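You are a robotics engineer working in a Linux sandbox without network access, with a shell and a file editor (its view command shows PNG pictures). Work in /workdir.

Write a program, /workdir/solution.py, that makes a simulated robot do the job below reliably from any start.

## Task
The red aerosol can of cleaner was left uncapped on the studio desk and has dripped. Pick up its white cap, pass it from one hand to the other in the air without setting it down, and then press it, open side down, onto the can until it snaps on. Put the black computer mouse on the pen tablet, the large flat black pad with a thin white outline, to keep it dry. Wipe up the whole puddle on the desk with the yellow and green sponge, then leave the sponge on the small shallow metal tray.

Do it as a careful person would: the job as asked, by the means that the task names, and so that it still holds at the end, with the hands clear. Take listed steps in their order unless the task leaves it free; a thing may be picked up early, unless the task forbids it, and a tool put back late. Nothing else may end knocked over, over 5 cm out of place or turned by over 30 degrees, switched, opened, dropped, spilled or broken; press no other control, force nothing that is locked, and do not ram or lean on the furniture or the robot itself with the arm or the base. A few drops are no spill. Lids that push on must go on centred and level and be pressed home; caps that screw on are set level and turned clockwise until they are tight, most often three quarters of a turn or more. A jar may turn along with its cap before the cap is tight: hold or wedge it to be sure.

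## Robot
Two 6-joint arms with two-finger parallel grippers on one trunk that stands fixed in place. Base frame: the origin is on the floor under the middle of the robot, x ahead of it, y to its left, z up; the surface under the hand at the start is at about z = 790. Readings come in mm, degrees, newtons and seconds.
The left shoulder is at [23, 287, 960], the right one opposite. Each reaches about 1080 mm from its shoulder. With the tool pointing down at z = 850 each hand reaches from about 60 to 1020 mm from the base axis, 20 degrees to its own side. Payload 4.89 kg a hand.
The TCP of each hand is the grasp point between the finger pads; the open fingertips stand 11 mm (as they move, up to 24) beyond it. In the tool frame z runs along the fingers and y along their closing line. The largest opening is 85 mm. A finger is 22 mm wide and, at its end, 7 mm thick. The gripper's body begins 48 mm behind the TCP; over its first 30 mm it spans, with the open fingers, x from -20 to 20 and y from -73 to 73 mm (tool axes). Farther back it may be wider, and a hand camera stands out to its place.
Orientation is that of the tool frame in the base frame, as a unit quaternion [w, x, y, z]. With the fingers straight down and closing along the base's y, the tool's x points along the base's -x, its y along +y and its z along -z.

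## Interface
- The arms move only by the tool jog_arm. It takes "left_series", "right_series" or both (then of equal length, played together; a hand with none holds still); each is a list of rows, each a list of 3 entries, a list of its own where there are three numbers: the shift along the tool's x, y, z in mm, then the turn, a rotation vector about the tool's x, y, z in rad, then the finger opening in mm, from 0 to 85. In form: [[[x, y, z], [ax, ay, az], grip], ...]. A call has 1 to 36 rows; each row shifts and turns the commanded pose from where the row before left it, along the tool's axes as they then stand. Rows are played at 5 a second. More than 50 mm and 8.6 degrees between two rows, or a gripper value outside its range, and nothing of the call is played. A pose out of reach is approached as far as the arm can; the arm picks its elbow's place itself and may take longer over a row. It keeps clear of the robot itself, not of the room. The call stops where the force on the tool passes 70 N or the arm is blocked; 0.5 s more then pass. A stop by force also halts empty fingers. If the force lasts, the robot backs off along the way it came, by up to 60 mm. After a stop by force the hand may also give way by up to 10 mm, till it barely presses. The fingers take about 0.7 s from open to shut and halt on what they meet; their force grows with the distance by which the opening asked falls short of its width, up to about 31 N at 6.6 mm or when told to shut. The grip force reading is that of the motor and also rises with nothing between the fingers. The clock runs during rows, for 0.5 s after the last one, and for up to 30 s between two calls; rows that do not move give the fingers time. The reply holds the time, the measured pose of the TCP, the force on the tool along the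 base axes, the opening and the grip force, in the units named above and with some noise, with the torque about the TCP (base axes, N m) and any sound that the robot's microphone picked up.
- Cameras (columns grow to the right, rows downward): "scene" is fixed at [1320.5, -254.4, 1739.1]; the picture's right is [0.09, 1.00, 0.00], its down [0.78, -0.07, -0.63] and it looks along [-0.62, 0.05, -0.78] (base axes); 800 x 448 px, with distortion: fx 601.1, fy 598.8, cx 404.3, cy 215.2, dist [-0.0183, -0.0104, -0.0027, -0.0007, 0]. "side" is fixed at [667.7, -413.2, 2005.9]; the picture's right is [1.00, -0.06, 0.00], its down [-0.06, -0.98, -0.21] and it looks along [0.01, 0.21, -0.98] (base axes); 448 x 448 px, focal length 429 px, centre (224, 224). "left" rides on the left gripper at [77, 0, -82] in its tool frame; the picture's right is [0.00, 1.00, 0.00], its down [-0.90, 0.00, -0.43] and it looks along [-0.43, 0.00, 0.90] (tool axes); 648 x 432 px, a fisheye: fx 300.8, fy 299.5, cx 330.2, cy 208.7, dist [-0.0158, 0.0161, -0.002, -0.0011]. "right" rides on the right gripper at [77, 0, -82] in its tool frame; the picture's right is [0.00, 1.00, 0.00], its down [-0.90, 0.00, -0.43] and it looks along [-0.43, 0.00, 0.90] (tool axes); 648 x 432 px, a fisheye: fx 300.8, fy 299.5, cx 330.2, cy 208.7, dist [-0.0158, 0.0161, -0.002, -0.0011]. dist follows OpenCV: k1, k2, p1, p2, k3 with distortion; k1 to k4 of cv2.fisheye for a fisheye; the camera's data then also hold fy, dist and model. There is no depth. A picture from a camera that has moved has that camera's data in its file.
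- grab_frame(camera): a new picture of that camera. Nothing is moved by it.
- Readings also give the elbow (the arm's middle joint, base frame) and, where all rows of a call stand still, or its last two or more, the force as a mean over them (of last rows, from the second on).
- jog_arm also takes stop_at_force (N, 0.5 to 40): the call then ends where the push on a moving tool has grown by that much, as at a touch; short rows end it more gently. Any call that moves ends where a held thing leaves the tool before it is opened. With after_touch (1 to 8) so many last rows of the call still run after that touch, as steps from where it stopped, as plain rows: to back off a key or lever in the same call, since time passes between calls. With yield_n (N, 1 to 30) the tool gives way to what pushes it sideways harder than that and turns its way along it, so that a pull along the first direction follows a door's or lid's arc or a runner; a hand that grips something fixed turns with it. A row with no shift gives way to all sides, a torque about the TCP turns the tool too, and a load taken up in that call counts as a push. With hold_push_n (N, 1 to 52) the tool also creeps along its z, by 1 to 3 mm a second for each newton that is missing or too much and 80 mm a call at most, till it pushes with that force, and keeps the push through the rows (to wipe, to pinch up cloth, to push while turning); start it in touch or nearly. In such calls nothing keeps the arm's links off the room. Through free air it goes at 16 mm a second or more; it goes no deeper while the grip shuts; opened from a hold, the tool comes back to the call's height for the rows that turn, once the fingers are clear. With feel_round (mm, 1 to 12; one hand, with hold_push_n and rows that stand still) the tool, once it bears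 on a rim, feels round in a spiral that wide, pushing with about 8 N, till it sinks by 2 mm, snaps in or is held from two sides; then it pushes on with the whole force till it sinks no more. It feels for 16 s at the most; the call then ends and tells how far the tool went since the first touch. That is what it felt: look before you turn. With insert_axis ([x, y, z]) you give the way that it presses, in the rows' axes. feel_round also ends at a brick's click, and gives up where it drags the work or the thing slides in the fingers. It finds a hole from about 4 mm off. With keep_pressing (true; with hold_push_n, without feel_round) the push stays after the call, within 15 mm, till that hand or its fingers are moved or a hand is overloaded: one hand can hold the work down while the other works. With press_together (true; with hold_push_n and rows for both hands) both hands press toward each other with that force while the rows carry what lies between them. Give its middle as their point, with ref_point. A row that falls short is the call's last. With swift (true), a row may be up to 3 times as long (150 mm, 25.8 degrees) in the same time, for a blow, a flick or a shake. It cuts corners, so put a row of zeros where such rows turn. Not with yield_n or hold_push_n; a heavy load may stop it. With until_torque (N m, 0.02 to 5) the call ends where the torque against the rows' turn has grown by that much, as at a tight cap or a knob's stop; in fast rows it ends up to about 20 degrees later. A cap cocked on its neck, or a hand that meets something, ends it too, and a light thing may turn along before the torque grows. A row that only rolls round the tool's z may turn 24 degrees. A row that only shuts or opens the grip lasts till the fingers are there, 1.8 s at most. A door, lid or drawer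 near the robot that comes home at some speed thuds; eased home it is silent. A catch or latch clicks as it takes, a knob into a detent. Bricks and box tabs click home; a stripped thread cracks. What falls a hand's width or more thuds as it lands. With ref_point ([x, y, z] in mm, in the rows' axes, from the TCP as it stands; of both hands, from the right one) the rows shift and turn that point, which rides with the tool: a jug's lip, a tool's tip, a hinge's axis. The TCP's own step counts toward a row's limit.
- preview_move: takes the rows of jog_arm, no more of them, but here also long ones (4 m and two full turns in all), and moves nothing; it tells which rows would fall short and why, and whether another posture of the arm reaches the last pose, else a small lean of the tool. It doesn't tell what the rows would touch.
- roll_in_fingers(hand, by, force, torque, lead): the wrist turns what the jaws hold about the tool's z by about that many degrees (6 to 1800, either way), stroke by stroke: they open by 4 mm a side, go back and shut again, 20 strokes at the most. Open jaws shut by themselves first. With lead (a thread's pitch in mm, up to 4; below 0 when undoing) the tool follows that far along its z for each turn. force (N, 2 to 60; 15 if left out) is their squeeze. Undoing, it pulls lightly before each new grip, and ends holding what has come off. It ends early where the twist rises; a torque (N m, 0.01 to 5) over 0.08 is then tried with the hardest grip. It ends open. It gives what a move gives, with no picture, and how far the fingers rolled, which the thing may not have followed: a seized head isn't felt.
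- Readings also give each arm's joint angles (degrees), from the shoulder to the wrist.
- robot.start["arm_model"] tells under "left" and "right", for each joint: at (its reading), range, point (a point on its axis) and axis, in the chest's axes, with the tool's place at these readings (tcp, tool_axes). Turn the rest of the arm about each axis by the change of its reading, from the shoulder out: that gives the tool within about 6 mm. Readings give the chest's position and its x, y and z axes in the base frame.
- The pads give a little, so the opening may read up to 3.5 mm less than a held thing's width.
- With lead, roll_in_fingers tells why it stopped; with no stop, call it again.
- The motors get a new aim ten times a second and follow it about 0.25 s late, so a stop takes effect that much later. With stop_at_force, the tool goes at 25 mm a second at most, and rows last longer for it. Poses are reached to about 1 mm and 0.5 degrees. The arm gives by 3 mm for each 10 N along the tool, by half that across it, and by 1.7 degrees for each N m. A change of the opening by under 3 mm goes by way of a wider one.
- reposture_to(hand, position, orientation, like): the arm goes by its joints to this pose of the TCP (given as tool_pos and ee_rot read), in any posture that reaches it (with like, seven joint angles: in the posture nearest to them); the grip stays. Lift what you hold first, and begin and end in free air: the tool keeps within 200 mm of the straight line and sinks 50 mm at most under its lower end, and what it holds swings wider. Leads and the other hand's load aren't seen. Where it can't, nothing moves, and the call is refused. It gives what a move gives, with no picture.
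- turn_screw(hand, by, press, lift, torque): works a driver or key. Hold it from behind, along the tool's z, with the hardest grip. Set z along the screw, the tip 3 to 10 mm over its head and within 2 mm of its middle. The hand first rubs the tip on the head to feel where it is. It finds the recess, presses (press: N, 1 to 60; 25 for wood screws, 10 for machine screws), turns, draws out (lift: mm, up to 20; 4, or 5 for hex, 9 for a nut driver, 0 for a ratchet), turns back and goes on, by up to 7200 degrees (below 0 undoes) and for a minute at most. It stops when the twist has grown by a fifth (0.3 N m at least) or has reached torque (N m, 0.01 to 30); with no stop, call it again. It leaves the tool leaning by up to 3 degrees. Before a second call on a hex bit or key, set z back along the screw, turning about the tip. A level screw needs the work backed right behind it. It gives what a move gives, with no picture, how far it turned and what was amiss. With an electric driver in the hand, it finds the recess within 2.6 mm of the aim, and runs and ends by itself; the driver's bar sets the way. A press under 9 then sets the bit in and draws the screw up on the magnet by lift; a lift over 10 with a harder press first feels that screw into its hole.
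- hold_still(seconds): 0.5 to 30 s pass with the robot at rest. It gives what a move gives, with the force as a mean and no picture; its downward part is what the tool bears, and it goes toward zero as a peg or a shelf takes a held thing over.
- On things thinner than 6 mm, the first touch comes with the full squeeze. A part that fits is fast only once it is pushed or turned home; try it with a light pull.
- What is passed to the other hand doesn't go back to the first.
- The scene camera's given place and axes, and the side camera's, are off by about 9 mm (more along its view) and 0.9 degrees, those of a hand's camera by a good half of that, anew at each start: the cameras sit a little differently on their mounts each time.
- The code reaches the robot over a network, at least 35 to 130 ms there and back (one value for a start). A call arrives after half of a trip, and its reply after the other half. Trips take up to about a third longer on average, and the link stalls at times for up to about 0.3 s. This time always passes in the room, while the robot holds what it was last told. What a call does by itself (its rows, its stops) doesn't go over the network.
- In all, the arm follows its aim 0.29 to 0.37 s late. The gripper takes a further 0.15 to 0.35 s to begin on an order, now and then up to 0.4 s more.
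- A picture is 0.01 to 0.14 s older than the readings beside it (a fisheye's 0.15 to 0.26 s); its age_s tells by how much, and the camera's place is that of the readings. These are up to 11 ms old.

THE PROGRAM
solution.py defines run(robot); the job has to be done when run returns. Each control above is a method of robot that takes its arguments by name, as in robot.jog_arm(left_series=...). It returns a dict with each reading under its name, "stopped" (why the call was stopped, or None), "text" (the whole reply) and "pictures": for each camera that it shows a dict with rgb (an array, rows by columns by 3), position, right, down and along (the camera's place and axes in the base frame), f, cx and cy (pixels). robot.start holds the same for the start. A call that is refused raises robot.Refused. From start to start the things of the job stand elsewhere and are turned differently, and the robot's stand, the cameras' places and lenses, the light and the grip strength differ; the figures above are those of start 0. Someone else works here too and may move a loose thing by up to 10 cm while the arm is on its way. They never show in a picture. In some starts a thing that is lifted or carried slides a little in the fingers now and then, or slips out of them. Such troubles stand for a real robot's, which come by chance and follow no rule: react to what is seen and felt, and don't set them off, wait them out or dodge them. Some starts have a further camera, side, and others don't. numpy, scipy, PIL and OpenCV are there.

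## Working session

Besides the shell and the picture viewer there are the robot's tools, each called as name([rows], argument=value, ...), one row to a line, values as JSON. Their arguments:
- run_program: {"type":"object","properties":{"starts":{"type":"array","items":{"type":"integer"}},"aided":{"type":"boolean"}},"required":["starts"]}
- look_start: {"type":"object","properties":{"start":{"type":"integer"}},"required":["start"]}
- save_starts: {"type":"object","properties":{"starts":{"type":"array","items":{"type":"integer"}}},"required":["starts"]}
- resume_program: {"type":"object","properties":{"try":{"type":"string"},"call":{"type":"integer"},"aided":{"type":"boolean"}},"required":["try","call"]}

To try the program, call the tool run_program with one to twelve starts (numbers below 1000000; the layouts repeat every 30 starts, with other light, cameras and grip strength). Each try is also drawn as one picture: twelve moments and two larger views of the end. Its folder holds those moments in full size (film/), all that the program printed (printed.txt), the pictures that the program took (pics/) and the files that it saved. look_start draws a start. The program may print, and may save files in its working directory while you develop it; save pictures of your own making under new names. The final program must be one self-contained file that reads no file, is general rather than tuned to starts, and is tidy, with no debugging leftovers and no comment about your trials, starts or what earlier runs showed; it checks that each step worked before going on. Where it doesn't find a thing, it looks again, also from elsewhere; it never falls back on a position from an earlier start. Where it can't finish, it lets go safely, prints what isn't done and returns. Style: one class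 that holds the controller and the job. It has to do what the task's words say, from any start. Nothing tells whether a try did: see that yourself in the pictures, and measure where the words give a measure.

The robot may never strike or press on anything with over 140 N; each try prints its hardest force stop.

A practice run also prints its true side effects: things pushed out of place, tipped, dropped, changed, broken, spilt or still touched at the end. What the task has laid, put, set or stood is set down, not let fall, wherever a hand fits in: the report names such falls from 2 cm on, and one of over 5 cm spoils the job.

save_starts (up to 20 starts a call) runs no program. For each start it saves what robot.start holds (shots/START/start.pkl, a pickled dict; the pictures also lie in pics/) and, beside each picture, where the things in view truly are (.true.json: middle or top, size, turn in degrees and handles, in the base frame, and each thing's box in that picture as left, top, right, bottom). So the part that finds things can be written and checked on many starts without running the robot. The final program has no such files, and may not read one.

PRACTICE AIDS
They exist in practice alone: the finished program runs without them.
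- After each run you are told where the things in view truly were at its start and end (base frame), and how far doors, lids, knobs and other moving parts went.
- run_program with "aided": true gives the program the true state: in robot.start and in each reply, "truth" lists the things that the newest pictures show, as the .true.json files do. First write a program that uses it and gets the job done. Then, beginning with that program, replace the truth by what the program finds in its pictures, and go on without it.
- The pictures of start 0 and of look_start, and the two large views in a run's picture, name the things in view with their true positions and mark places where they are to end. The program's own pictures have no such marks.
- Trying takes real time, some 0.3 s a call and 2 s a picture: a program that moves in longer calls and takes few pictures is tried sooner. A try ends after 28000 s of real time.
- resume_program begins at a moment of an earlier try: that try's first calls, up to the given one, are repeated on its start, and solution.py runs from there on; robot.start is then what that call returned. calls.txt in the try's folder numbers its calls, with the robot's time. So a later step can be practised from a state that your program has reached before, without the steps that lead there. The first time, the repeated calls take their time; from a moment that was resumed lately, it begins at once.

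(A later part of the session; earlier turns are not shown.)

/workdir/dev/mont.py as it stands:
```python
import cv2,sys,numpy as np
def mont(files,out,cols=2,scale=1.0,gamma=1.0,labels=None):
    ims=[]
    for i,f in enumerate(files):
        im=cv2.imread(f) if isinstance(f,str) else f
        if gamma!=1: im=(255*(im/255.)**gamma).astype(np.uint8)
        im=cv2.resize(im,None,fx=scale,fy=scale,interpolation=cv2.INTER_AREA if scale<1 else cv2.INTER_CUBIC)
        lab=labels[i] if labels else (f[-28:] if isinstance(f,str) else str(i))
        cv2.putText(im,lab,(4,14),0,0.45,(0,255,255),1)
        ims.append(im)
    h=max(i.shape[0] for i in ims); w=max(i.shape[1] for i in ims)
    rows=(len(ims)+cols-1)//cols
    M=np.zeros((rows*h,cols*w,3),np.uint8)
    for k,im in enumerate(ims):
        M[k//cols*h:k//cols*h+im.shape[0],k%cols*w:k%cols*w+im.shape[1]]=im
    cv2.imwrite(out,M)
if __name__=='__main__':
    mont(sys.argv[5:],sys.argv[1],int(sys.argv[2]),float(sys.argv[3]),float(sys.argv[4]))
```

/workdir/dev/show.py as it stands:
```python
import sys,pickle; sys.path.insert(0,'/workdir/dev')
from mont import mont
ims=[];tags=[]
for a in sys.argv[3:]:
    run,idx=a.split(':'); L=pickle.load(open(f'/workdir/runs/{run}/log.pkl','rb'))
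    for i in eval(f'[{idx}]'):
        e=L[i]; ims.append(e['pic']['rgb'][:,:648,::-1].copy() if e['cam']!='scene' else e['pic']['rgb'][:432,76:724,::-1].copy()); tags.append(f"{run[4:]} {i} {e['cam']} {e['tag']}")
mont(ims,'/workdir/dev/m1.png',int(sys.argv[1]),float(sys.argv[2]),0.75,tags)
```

```bash
cd /workdir; for s in 35 46; do echo == $s; sed -n '/done: cap/,/done: mouse\|wiping/p' runs/015_start$s/out.txt | cut -c1-165 | head -48; done; for s in 50 55 59 31 30 32 33 36; do echo == $s;  grep -i "slip\|now at\|wet\|not \|met \|missed\|clings\|None" runs/015_start$s/out.txt | cut -c1-120; done
```

```text
== 35
 119.7 c46 [17] done: cap pressed onto the can
 130.5 c49 [18]   find mouse [649.4 239.4 790.    6.    0.    0. ] 0.52@649,239 0.51@649,239 0.32@532,382
 133.7 c51 [19]   find mouse [649.3 239.1 790.    5.7   0.    0. ] 0.45@649,239 0.43@649,239 0.41@649,239
 138.0 c53 [20]   find mouse [650.  239.1 790.    6.2   0.    0. ] 0.55@650,239 0.48@648,239 0.27@677,225
 140.9 c54 [20]   grip right [647.9 239.1 809.5   5.8   9.4   0.1] 73.3 43.4
 161.1 c56 [20] the mouse slipped out of the right hand
 167.6 c59 [21]   find mouse [ 839.5 -263.1  798.   110.7    0.     0. ] 0.28@839,-263 0.19@846,-513
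 167.6 c59 [21] the mouse is now at [ 840. -263.]
 174.6 c62 [22]   find mouse None 0.22@839,-231 0.20@841,-254
 184.0 c65 [23]   find mouse None 0.19@840,-231 0.18@842,-254
 188.7 c66 [23]   right [ 521.4 -435.2 1128.6   13.3   -1.7    0.2] F[0.1, -0.7, 0.0] stopped in row 14 (right hand): the held thing left the tool thud
 188.7 c66 [23] the right hand did not get to [ 450. -480. 1150.    0.    0.    0.]: stopped in row 14 (right hand): the held thing left the tool; the commanded pose
 194.4 c68 [24]   find mouse None 0.20@842,-255
 199.4 c70 [25]   find mouse None 0.17@842,-255 0.15@841,-228
 233.7 c86 [31]   find mouse [ 762.2 -666.   790.   153.7    0.     0. ] 0.53@762,-665 0.22@610,-349 0.21@606,-365
 247.3 c88 [31]   right [ 762.8 -665.3  856.1   -0.1    0.2   -0.3] F[-0.5, -0.3, 0.4] stopped in row 26 (right hand): the force on the tool change 
 247.3 c88 [31]   drag [ 762.8 -665.3  856.1   -0.1    0.2   -0.3] [ 739.7 -705.   856.1    0.     0.     0. ] [-0.5, -0.3, 0.4]
 253.2 c90 [31] the mouse is drawn into the open
 256.2 c92 [32]   find mouse [ 757.3 -640.4  790.   135.4    0.     0. ] 0.51@757,-640 0.48@757,-640 0.37@670,-838
 256.2 c92 [32] the mouse is now at [ 757. -640.]
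 262.0 c95 [33]   find mouse [ 764.4 -659.6  790.   160.6    0.     0. ] 0.37@764,-659 0.24@831,-541 0.22@795,-650
 262.0 c95 [33] the mouse is now at [ 764. -660.]
 268.8 c98 [34]   find mouse [ 758.1 -649.7  790.   133.7    0.     0. ] 0.46@758,-649 0.43@774,-660 0.40@780,-651
 271.5 c100 [35]   find mouse [ 763.2 -648.2  790.   165.7    0.     0. ] 0.41@763,-648 0.31@753,-661 0.22@752,-628
 278.5 c104 [36]   find mouse [ 797.  -648.3  790.    39.8    0.     0. ] 0.30@796,-648 0.29@865,-635
 278.5 c104 [36] the mouse is now at [ 797. -648.]
 290.2 c106 [36]   right [ 796.1 -648.4  854.3    0.1   -0.3    0.2] F[-0.7, 1.0, 0.4] stopped in row 28 (right hand): the force on the tool change 
 290.2 c106 [36]   drag [ 796.1 -648.4  854.3    0.1   -0.3    0.2] [ 797.  -693.3  854.3    0.     0.     0. ] [-0.7, 1.0, 0.4]
 296.1 c108 [36] the mouse is drawn into the open
 296.1 c108 [36] the mouse is not where it can be gripped
 300.1 c110 [37]   find mouse [ 756.1 -643.   790.   163.4    0.     0. ] 0.40@756,-643 0.39@740,-634 0.25@868,-645
 300.1 c110 [37] the mouse is now at [ 756. -643.]
 306.0 c113 [38]   find mouse [ 744.6 -644.5  790.   -27.     0.     0. ] 0.55@744,-644 0.49@740,-650 0.41@753,-658
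 316.7 c115 [38]   right [ 744.1 -644.1  857.7   -0.1    0.1   -0.1] F[-0.6, 0.1, 0.1] stopped in row 26 (right hand): the force on the tool change 
 316.7 c115 [38]   drag [ 744.1 -644.1  857.7   -0.1    0.1   -0.1] [ 709.6 -705.1  857.7    0.     0.     0. ] [-0.6, 0.1, 0.1]
 324.2 c117 [38] the mouse is drawn into the open
 328.6 c119 [39]   find mouse [ 756.5 -644.3  790.   131.1    0.     0. ] 0.56@756,-644 0.41@766,-654 0.36@647,-836
 328.6 c119 [39] the mouse is now at [ 756. -644.]
 335.2 c122 [40]   find mouse [ 739.9 -649.3  790.   135.9    0.     0. ] 0.41@739,-649 0.39@762,-653 0.38@756,-661
 335.2 c122 [40] the mouse is now at [ 740. -649.]
 339.9 c125 [41]   find mouse [ 741.4 -649.3  790.   133.5    0.     0. ] 0.42@741,-649 0.41@741,-649 0.36@759,-661
 342.7 c127 [42]   find mouse [ 741.3 -651.   790.   131.7    0.     0. ] 0.38@741,-650 0.37@742,-651 0.30@771,-668
 346.8 c129 [43]   find mouse [ 745.2 -641.3  790.   151.8    0.     0. ] 0.36@745,-641 0.34@732,-654 0.31@662,-572
 349.2 c130 [43]   grip right [ 740.8 -650.4  808.1  -48.   -19.7   -0.1] 74.9 42.0
 359.1 c133 [43]   right [ 800.5 -388.4  816.3 -120.4  -20.1   -0.1] F[0.9, -0.8, 1.2] stopped in row 13 (right hand): the force on the tool change 
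 360.9 c134 [43] the mouse is set down at [ 800. -388.]
 363.8 c136 [44]   find mouse [ 802.4 -385.8  798.    71.4    0.     0. ] 0.44@802,-385 0.39@798,-384 0.27@817,-364
 371.6 c140 [46]   find mouse [ 800.5 -387.1  798.    64.2    0.     0. ] 0.35@800,-387 0.35@799,-386 0.18@842,-261
== 46
 117.9 c49 [19] done: cap pressed onto the can
 130.8 c52 [20]   find mouse [631.7 205.  790.    6.7   0.    0. ] 0.58@631,205 0.58@631,204 0.30@519,194
 134.0 c54 [21]   find mouse [631.4 204.6 790.    5.9   0.    0. ] 0.66@631,204 0.65@631,204 0.25@517,209
 138.2 c56 [22]   find mouse [632.6 205.2 790.    6.1   0.    0. ] 0.65@632,205 0.62@631,205 0.62@631,205
 141.0 c57 [22]   grip right [630.4 204.6 807.5   5.6   0.1   0.1] 74.0 31.9
 157.8 c59 [22]   right [ 727.9 -398.7  850.3   -8.4   -0.1    0.2] F[0.2, 1.1, 25.4] stopped in row 34 (right hand): the held thing left the tool 
 157.8 c59 [22] the mouse slipped out of the right hand
 159.1 c60 [22]   right [ 725.2 -398.6  857.    -8.4   -0.7    0.4] F[0.3, 0.2, -1.1] stopped in row 4 (right hand): the held thing left the tool; 
 163.6 c62 [23]   find mouse [ 688.7 -389.1  790.   157.7    0.     0. ] 0.85@688,-389 0.60@687,-389 0.28@720,-311
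 163.6 c62 [23] the mouse is now at [ 689. -389.]
 173.3 c64 [23]   right [ 687.9 -388.   855.7    0.    -0.1   -0.1] F[-0.7, 0.2, 1.6] stopped in row 27 (right hand): the force on the tool change 
 173.3 c64 [23]   drag [ 687.9 -388.   855.7    0.    -0.1   -0.1] [ 649.8 -411.6  855.7    0.     0.     0. ] [-0.7, 0.2, 1.6]
 179.0 c66 [23] the mouse is drawn into the open
 183.5 c68 [24]   find mouse [ 669.9 -400.7  790.   157.4    0.     0. ] 0.76@669,-400 0.75@669,-400 0.28@687,-397
 183.5 c68 [24] the mouse is now at [ 670. -401.]
 189.7 c71 [25]   find mouse [ 669.9 -400.6  790.   156.9    0.     0. ] 0.68@669,-400 0.68@669,-400 0.23@563,-419
 192.4 c73 [26]   find mouse [ 670.7 -400.9  790.   157.     0.     0. ] 0.68@670,-400 0.59@672,-401 0.59@672,-401
 196.5 c75 [27]   find mouse [ 673.5 -402.1  790.   161.6    0.     0. ] 0.37@673,-402 0.35@672,-401 0.22@598,-426
 199.7 c76 [27]   grip right [ 669.8 -399.7  809.9  -23.1   20.1   -0.4] 73.1 30.9
 205.0 c78 [27]   right [ 761.3 -427.3  840.2  -27.8   20.1   -0. ] F[-1.8, 1.5, 1.4] stopped in row 7 (right hand): the held thing left the tool; 
 205.0 c78 [27] the mouse slipped out of the right hand
 211.7 c81 [28]   find mouse [ 675.1 -403.8  790.   158.6    0.     0. ] 0.80@675,-403 0.26@703,-406 0.21@759,-378
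 211.7 c81 [28] the mouse is now at [ 675. -404.]
 222.4 c83 [28]   right [ 674.6 -403.8  855.8    0.1    0.     0. ] F[0.6, -0.7, 0.9] stopped in row 29 (right hand): the force on the tool change 
 222.4 c83 [28]   drag [ 674.6 -403.8  855.8    0.1    0.     0. ] [ 640.1 -464.4  855.8    0.     0.     0. ] [0.6, -0.7, 0.9]
 229.6 c85 [28] the mouse is drawn into the open
 233.7 c87 [29]   find mouse [ 671.  -410.8  790.   158.4    0.     0. ] 0.56@671,-410 0.32@550,-417 0.22@569,-420
 233.7 c87 [29] the mouse is now at [ 671. -411.]
 238.4 c90 [30]   find mouse [ 670.5 -410.7  790.   -21.4    0.     0. ] 0.67@670,-410 0.67@670,-410 0.29@547,-420
 241.2 c92 [31]   find mouse [ 671.  -411.   790.   -22.1    0.     0. ] 0.59@671,-410 0.59@670,-410 0.40@669,-405
 245.1 c94 [32]   find mouse [ 670.8 -411.   790.   -23.3    0.     0. ] 0.33@670,-411 0.33@670,-411 0.21@602,-427
 247.5 c95 [32]   grip right [ 671.  -411.7  810.4  -22.5   20.    -0. ] 73.3 31.6
 256.0 c98 [32]   right [ 799.7 -441.2  818.4  -29.8   20.2   -0.2] F[-0.5, -0.3, 0.2] stopped in row 14 (right hand): the force on the tool change 
 258.0 c99 [32] the mouse is set down at [ 800. -441.]
 260.9 c101 [33]   find mouse [ 798.3 -440.8  798.   151.1    0.     0. ] 0.83@798,-440 0.79@798,-441 0.79@798,-441
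 273.7 c105 [35]   find mouse [ 799.2 -441.7  798.   151.1    0.     0. ] 0.79@799,-441 0.79@799,-441 0.21@804,-345
 273.7 c105 [35]   find tablet [ 871.5 -476.4  790.    90.     0.     0. ] 0.68@871,-476 0.50@871,-447 0.29@873,-503
 273.7 c105 [35] the tablet is now at [ 872. -476.]
 282.9 c107 [36]   find mouse [ 798.  -440.9  798.   150.9    0.     0. ] 0.78@798,-440 0.77@798,-441 0.77@798,-440
 285.8 c109 [37]   find mouse [ 798.8 -441.3  798.   151.3    0.     0. ] 0.80@798,-441 0.73@798,-441 0.73@798,-441
 290.0 c111 [38]   find mouse [ 798.4 -440.7  798.   150.6    0.     0. ] 0.51@798,-440 0.51@798,-440 0.33@719,-365
 292.8 c112 [38]   grip right [ 799.8 -441.7  815.9  -28.5    9.7   -0.1] 73.6 32.2
 312.4 c115 [38]   right [ 611.1 -159.   808.   -30.     9.8   -0.1] F[0.3, -0.2, -0.5] stopped in row 14 (right hand): the force on the tool change 
 314.1 c116 [38] the mouse is set down at [ 611. -159.]
 317.2 c118 [39]   find mouse [ 609.4 -158.7  790.   149.9    0.     0. ] 0.74@609,-158 0.74@609,-158 0.31@599,-27
 321.5 c120 [40]   find mouse [ 609.1 -158.5  790.   149.7    0.     0. ] 0.75@609,-158 0.75@609,-158 0.31@589,-135
 324.3 c122 [41]   find mouse [ 609.5 -158.7  790.   -30.2    0.     0. ] 0.69@609,-158 0.68@609,-158 0.37@594,-144
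 328.5 c124 [42]   find mouse [ 609.5 -158.7  790.   -29.4    0.     0. ] 0.51@609,-158 0.49@610,-157 0.32@512,-184
== 50
 167.9 c60 [22] the mouse slipped out of the right hand
 306.7 c108 [34] 0 mm2 still wet, True
== 55
 273.6 c92 [30] 0 mm2 still wet, True
== 59
  20.9 c12 [8]   find sponge None 
  69.9 c27 [14]   find sponge None 
 165.8 c69 [27] the mouse is now at [708. 267.]
 253.8 c104 [39]   find sponge None 
 373.6 c144 [50] 0 mm2 still wet, True
== 31
 321.4 c114 [34] 0 mm2 still wet, True
== 30
 243.6 c86 [28] 0 mm2 still wet, True
== 32
 157.1 c57 [21] the mouse slipped out of the right hand
 164.0 c60 [22] the mouse is now at [499. 108.]
 287.7 c98 [32] 0 mm2 still wet, True
== 33
 265.7 c88 [29] 0 mm2 still wet, True
== 36
 240.6 c86 [28] 0 mm2 still wet, True
```

```bash
cd /workdir; python dev/show.py 3 0.75 015_start35:19,20,31 015_start46:21,22,26; python - <<'E'
import pickle
for s,r in ((35,(19,20,21,30,31)),(46,(21,22,26,27))):
  L=pickle.load(open(f'/workdir/runs/015_start{s}/log.pkl','rb'))
  for i in r: 
    e=L[i]; t=e['truth']['computer mouse']; print(s,i,e['r'][e['cam']+'_tool_pos'],e['r']['right_opening'],{k:t[k] for k in t if k in('centre','yaw','tilt','foot_top_z')},e['truth']['pen tablet']['centre'])
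E
for s in 50 32; do grep -B2 -A2 slipped runs/015_start$s/out.txt | cut -c1-150; done
```

```text
35 19 [647.9, 239.1, 809.3] 85.2 {'centre': [651.0, 238.0, 811.0], 'yaw': -84.0, 'tilt': 0, 'foot_top_z': [790.0, 832.0]} [790.0, -390.0, 794.0]
35 20 [834.1, -391.1, 951.9] 24.1 {'centre': [887.0, -397.0, 922.0], 'yaw': -11.0, 'tilt': 94, 'foot_top_z': [863.0, 981.0]} [790.0, -390.0, 794.0]
35 21 [865.9, -271.5, 954.5] 21.1 {'centre': [915.0, -296.0, 920.0], 'yaw': -32.0, 'tilt': 94, 'foot_top_z': [858.0, 982.0]} [790.0, -390.0, 794.0]
35 30 [639.2, -560.9, 1100.1] 0.2 {'centre': [756.0, -648.0, 811.0], 'yaw': 58.0, 'tilt': 180, 'foot_top_z': [790.0, 832.0]} [790.0, -390.0, 794.0]
35 31 [739.2, -705.0, 907.7] 85.0 {'centre': [756.0, -648.0, 811.0], 'yaw': 58.0, 'tilt': 180, 'foot_top_z': [790.0, 832.0]} [790.0, -390.0, 794.0]
46 21 [630.4, 204.6, 807.1] 85.4 {'centre': [633.0, 205.0, 811.0], 'yaw': -84.0, 'tilt': 0, 'foot_top_z': [790.0, 832.0]} [790.0, -440.0, 794.0]
46 22 [781.9, -411.2, 945.6] 0.0 {'centre': [689.0, -389.0, 811.0], 'yaw': -112.0, 'tilt': 0, 'foot_top_z': [790.0, 832.0]} [862.0, -476.0, 794.0]
46 26 [669.7, -399.7, 809.8] 85.2 {'centre': [671.0, -401.0, 811.0], 'yaw': -113.0, 'tilt': 0, 'foot_top_z': [790.0, 832.0]} [862.0, -476.0, 794.0]
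46 27 [807.8, -455.0, 944.5] 0.1 {'centre': [675.0, -404.0, 811.0], 'yaw': -111.0, 'tilt': 0, 'foot_top_z': [790.0, 832.0]} [862.0, -476.0, 794.0]
 149.3 c58 [22]   grip right [750.8 198.2 807.9  18.5   9.9  -0.1] 73.5 23.6
 167.9 c60 [22]   right [ 667.4 -418.6  857.5   29.3   10.5   -0.1] F[-3.0, 1.1, 17.7] stopped in row 34 (right hand): the held thing left the tool 
 167.9 c60 [22] the mouse slipped out of the right hand
 175.9 c64 [23]   find mouse [ 677.2 -411.4  798.    30.     0.     0. ] 0.60@677,-411 0.60@677,-411 0.17@697,-473
 180.6 c66 [24]   find mouse [ 675.  -411.5  798.    31.9    0.     0. ] 0.51@675,-411 0.51@675,-411 0.17@699,-472
 141.4 c55 [21]   grip right [611.1 275.9 808.9  81.9  10.   -0. ] 73.5 39.3
 157.1 c57 [21]   right [504.9  24.8 827.1  97.7  10.5  -0.1] F[-0.1, 0.6, 0.3] stopped in row 22 (right hand): the held thing left the tool 
 157.1 c57 [21] the mouse slipped out of the right hand
 164.0 c60 [22]   find mouse [498.6 108.4 790.   97.6   0.    0. ] 0.66@498,108 0.31@422,63 0.26@436,-18
 164.0 c60 [22] the mouse is now at [499. 108.]
```

View /workdir/dev/m1.png

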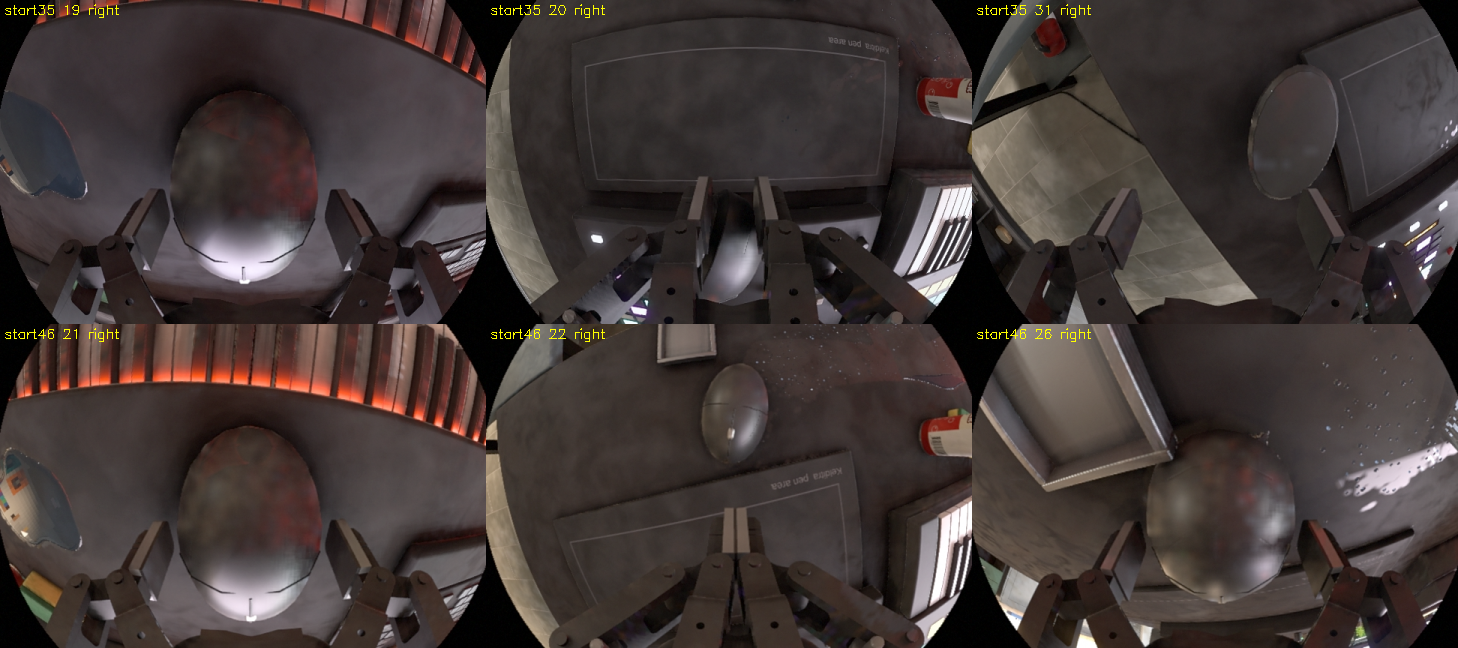

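```bash
cd /workdir; wc -l dev/p_*.py; cat dev/p_head.py dev/p_cam.py
```

```text
  125 dev/p_cam.py
  252 dev/p_find.py
  137 dev/p_head.py
  446 dev/p_job.py
   89 dev/p_move.py
  272 dev/p_plan.py
 1321 total
"""Caps the spray can, moves the mouse onto the pen tablet, wipes up the puddle and puts the sponge on its tray.

Lengths are in mm and angles in degrees, in the base frame. A pose of a hand is
(x, y, z, yaw, pitch, roll): at pitch 0 the fingers point down and close across the yaw
direction, and a positive pitch tips them toward it.
"""
import itertools

import cv2
import numpy as np
from scipy import fft, ndimage, optimize, spatial
from scipy.spatial.transform import Rotation

SIDE = {'left': 1, 'right': -1}
DESK = 790.0
WORKSPACE = (380.0, 1000.0, -880.0, 520.0)
SIZE = {'cap': (57, 57, 52), 'can': (57, 57, 195), 'mouse': (118, 74, 42), 'sponge': (96, 66, 32),
        'tray': (94, 70, 14), 'tablet': (430, 205, 8)}
CAP_SEAT = 164.0
SURVEY = {'right': ((640, -250, 1100, 50, -20, 0), (680, -400, 1080, 0, -25, 0), (640, -560, 1100, -50, -20, 0)),
          'left': ((640, 300, 1100, 50, -20, 0), (680, 160, 1080, 0, -25, 0), (640, 50, 1100, -50, -20, 0))}
PARK = {'left': (450, 430, 1150, 0, 0, 0), 'right': (450, -480, 1150, 0, 0, 0)}
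CAMERA = np.array([77.0, 0.0, -82.0])
OPEN = {'cap': 80, 'mouse': 85, 'sponge': 76}
SHUT = {'cap': 0, 'mouse': 0, 'sponge': 38}
HELD = {'cap': (50, 61), 'mouse': (66, 78), 'sponge': (36, 50)}
COMFORT = 30.0
LEAST_ROOM = 3.0


class DeskJob:
    """The controller, the vision and the steps of the job."""

    def __init__(self, robot):
        self.robot = robot
        self.state = robot.start
        self.mount = {hand: np.zeros(6) for hand in SIDE}
        self.grip = {hand: 85.0 for hand in SIDE}
        self.load = {hand: None for hand in SIDE}
        self.place = {}
        self.wet = np.zeros((0, 2))
        self.puddle = None
        self.keys = None
        self.front = WORKSPACE[0]
        self.spare = []
        self.capped = False
        self.giver = None
        self.passed = False
        self.laid = set()
        self.heard = ''
        self.random = np.random.default_rng(0)

    # Geometry

    @staticmethod
    def axes(pose):
        """The tool's axes, as columns, for one pose or many."""
        pose = np.asarray(pose, float)
        angles = np.stack([pose[..., 3], pose[..., 5], 180 - pose[..., 4]], -1).reshape(-1, 3)
        return Rotation.from_euler('ZXY', angles, degrees=True).as_matrix().reshape(*pose.shape[:-1], 3, 3)

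    @staticmethod
    def wrap(angle, period=360):
        return (angle + period / 2) % period - period / 2

    @staticmethod
    def bearing(hand, point):
        """The direction of a point from a hand's shoulder."""
        return np.degrees(np.arctan2(point[..., 1] - 420 * SIDE[hand], point[..., 0] - 60))

    def pose(self, hand):
        w, x, y, z = self.state[hand + '_ee_rot']
        yaw, roll, turn = Rotation.from_quat([x, y, z, w]).as_euler('ZXY', degrees=True)
        position = np.array(self.state[hand + '_tool_pos'], float)
        ahead = self.bearing(hand, position)
        return np.r_[position, ahead + self.wrap(yaw - ahead), self.wrap(180 - turn), roll]

    def backed(self, pose, distance):
        """Poses drawn back along the fingers."""
        pose = np.array(pose, float)
        pose[..., :3] -= distance * self.axes(pose)[..., 2]
        return pose

    @staticmethod
    def raised(pose, height):
        return np.add(pose, (0, 0, height, 0, 0, 0))

    @staticmethod
    def placed(points, place):
        """Points of a thing at a place: (x, y, z of its foot, yaw, lean about x, lean about y)."""
        return Rotation.from_euler('zxy', place[3:], degrees=True).apply(points) + place[:3]

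    @staticmethod
    def fingertip(opening):
        """How far the fingertips stand beyond the grasp point."""
        return np.interp(opening, (0, 30, 58, 74, 85), (24, 23.5, 19.5, 15, 11))

    def finger_parts(self, opening):
        """Pad, knuckle and linkage of both fingers, as points on their edges in the tool frame."""
        y, z = opening / 2, self.fingertip(opening)
        parts = []
        for width, corners in ((11, ((y, z), (y + 8, z), (y + 8, z - 38), (y, z - 38))),
                               (15, ((y, z - 38), (y + 11, z - 36), (y + 31, z - 47), (y + 31, z - 58), (y, z - 58))),
                               (20, ((y - 4, z - 58), (y + 31, z - 58), (58 + opening / 6, -92), (10, -80)))):
            profile = [np.linspace(a, b, 2, endpoint=False) for a, b in zip(corners, np.roll(corners, -1, 0))]
            part = np.array([(x, *p) for x in (-width, width) for p in np.concatenate(profile)])
            parts += [part, part * (1, -1, 1)]
        return parts

    @staticmethod
    def solid(name):
        """Points on a thing's surface, from the middle of its foot."""
        turn = np.exp(1j * np.linspace(0, 2 * np.pi, 36, endpoint=False))
        if name == 'mouse':
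            ring = 59 * turn.real + 37j * turn.imag
            profile = [(np.cos(a), 8 + 34 * np.sin(a)) for a in np.linspace(-0.2, 1.5, 10)]
        elif name == 'sponge':
            ring = np.clip(80 * turn.real, -43, 43) + 1j * np.clip(80 * turn.imag, -28, 28) + 5 * turn
            profile = ((1, 2), (1, 30))
        else:
            ring = turn
            profile = {'cap': ((28.5, 0), (28.5, 48), (25.5, 52)),
                       'can': ((28, 0), (28, 160), (25, 170), (17, 183), (7, 194))}[name]
        return np.array([(scale * p.real, scale * p.imag, height) for scale, height in profile for p in ring])

    def within(self, name, points):
        """Points (x, y) in a thing's own axes."""
        x, y, _, yaw = self.place[name][:4]
        local = (points[..., 0] - x + 1j * (points[..., 1] - y)) * np.exp(-1j * np.radians(yaw))
        return np.stack([local.real, local.imag], -1)

    def support(self, point):
        """The height at which a thing with its middle at this point rests."""
        for name in ('tray', 'tablet'):
            if name in self.place and np.all(abs(self.within(name, np.asarray(point))) < np.divide(SIZE[name][:2], 2)):
                return DESK + SIZE[name][2]
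        return DESK

    # Cameras

    def look(self, hand):
        return self.make_view(hand, self.robot.grab_frame(camera=hand)['pictures'][hand])

    def make_view(self, hand, picture):
        """A picture with its camera's data, the desk's colour and the hand's own place in it."""
        view = dict(picture, hand=hand, axes=np.array([picture[k] for k in ('right', 'down', 'along')], float))
        rgb = picture['rgb'].astype(np.float32)
        pose, parts = self.pose(hand), self.finger_parts(self.state[hand + '_opening'])
        if self.load[hand] and self.load[hand]['name'] != 'cap':
            parts.append(self.load[hand]['points'])
        view.update(log=np.log(rgb + 12), grey=np.log(rgb.mean(2) + 12),
                    hidden=[pose[:3] + part @ self.axes(pose).T for part in parts])
        self.mask(view)
        log, grey = view['log'][view['clear'] > 0], view['grey'][view['clear'] > 0]
        low, high = np.percentile(grey, (15, 60))
        view['desk'] = np.median(log[(grey >= low) & (grey <= high)], 0)
        view['tint'] = view['log'] - view['desk']
        return view

    def mask(self, view):
        """Marks the pixels that the hand does not cover."""
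        rows, columns = np.indices(view['grey'].shape)
        clear = (np.hypot(columns - view['cx'], rows - view['cy']) < 1.05 * view['f']).astype(np.uint8)
        for part in view['hidden']:
            cv2.fillConvexPoly(clear, cv2.convexHull(self.project(view, part).astype(np.int32)), 0)
        clear[-25:] = 0
        view['clear'] = cv2.erode(clear, np.ones((17, 17), np.uint8)).astype(np.float32)

    def eye(self, view, mount=None):
        """The camera's place and axes, corrected for how it really sits on its mount."""
        mount = self.mount[view['hand']] if mount is None else mount
        turn = Rotation.from_rotvec(mount[3:], degrees=True).as_matrix()
        return view['position'] + mount[:3] @ view['axes'], turn @ view['axes']

    def project(self, view, points):
        position, axes = self.eye(view)
        local = (points - position) @ axes.T
        radius = np.hypot(local[..., 0], local[..., 1]) + 1e-9
        angle = np.minimum(np.arctan2(radius, local[..., 2]), 1.6)
        scale = angle * np.polyval([*view['dist'][::-1], 1], angle ** 2) / radius
        return local[..., :2] * scale[..., None] * (view['f'], view['fy']) + (view['cx'], view['cy'])

    @staticmethod
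    def grid(area, z, step):
        x, y = np.meshgrid(np.arange(area[0], area[1], step), np.arange(area[2], area[3], step), indexing='ij')
        return np.stack([x, y, np.full_like(x, z, float)], -1)

    def top_view(self, view, layer, grid, steepest=50):
        """A layer of a view drawn onto a level grid, and a weight that falls as the view gets slanted."""
        pixels = self.project(view, grid).astype(np.float32)
        ray = grid - self.eye(view)[0]
        slant = np.degrees(np.arctan2(np.hypot(ray[..., 0], ray[..., 1]), -ray[..., 2]))
        weight = cv2.remap(view['clear'], pixels, None, cv2.INTER_NEAREST) * np.clip((steepest - slant) / 15, 0, 1)
        return cv2.remap(view[layer], pixels, None, cv2.INTER_LINEAR, borderMode=cv2.BORDER_REPLICATE), weight

    def blend(self, views, layer, grid, steepest=50):
        """The weighted mean of a layer over the views, on a level grid, and where anything is seen."""
        total = weights = 0
        for view in views:
            top, weight = self.top_view(view, layer, grid, steepest)
            total, weights = total + (weight.T * top.T).T, weights + weight
        return (total.T / np.maximum(weights, 1e-3).T).T.astype(np.float32), weights > 0.1

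    def track(self, views):
        """Desk features seen in two views: the views' numbers and the two rays in the cameras' axes."""
        step, window = 1.25, (19, 19)
        grid = self.grid(WORKSPACE, DESK, step)
        tops = []
        for view in views:
            top, weight = self.top_view(view, 'grey', grid)
            top = cv2.GaussianBlur(top, (0, 0), 1) - cv2.GaussianBlur(top, (0, 0), 5)
            top /= np.sqrt(cv2.GaussianBlur(top * top, (0, 0), 6) + 0.022 ** 2)
            tops.append((np.clip(128 + 45 * top, 0, 255).astype(np.uint8),
                         cv2.erode((weight > 0.2).astype(np.uint8), np.ones(window, np.uint8))))
        pairs, rays = [], []
        for i, j in itertools.combinations(range(len(views)), 2):
            first = cv2.goodFeaturesToTrack(tops[i][0], 400, 0.05, 7, mask=tops[i][1] & tops[j][1], blockSize=11)
            if first is None:
                continue
            second = cv2.calcOpticalFlowPyrLK(tops[i][0], tops[j][0], first, None, winSize=window, maxLevel=2)[0]
            for a, b in zip(first[:, 0], second[:, 0]):
                patches = [cv2.getRectSubPix(tops[k][0], window, p.tolist()) for k, p in ((i, a), (j, b))]
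                if cv2.matchTemplate(*patches, cv2.TM_CCOEFF_NORMED)[0, 0] > 0.8:
                    pairs.append((i, j))
                    rays.append([axes @ (grid[0, 0] + (p[1] * step, p[0] * step, 0) - position)
                                 for (position, axes), p in ((self.eye(views[i]), a), (self.eye(views[j]), b))])
        rays = np.array(rays).reshape(-1, 2, 3)
        return np.array(pairs, int).reshape(-1, 2), rays / np.linalg.norm(rays, axis=2, keepdims=True)

    def calibrate(self, views):
        """Finds how both cameras sit on their mounts: rays to one feature must meet, mostly on the desk."""
        pairs, rays = self.track(views)
        if len(pairs) < 100:
            return

        def meet(x):
            mounts = dict(zip(SIDE, x.reshape(2, 6)))
            positions, axes = map(np.array, zip(*(self.eye(view, mounts[view['hand']]) for view in views)))
            a, b = np.einsum('nkij,nki->knj', axes[pairs], rays)
            base, normal = positions[pairs[:, 1]] - positions[pairs[:, 0]], np.cross(a, b)
            parallax = np.linalg.norm(normal, axis=1) + 1e-6
            reach = np.sum(np.cross(base, b) * normal, 1) / parallax ** 2
            return np.sum(base * normal, 1) / parallax, positions[pairs[:, 0], 2] + reach * a[:, 2] - DESK, parallax

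        def residuals(x, scale, on_desk):
            gap, height, parallax = meet(x)
            errors = np.r_[gap[parallax_ok], (height * parallax)[on_desk]] / scale
            return np.r_[scale * np.sign(errors) * np.sqrt(np.log1p(errors ** 2)), x / np.tile([4, 4, 8, .5, .5, .5], 2)]

        x = np.concatenate([self.mount[hand] for hand in SIDE])
        parallax_ok = meet(x)[2] > 0.15
        on_desk = np.zeros(len(pairs), bool)
        for scale in (3, 1, 0.7, 0.7):
            x = optimize.least_squares(residuals, x, args=(scale, on_desk)).x
            if scale <= 1:
                gap, height, _ = meet(x)
                good = parallax_ok & (abs(gap) < 1.5)
                level = max(np.arange(-5, 4, 0.5), key=lambda h: np.sum(good & (abs(height - h) < 2)))
                on_desk = good & (abs(height - level) < 3.5)
        self.mount = dict(zip(SIDE, x.reshape(2, 6)))
        for view in views:
            self.mask(view)
```

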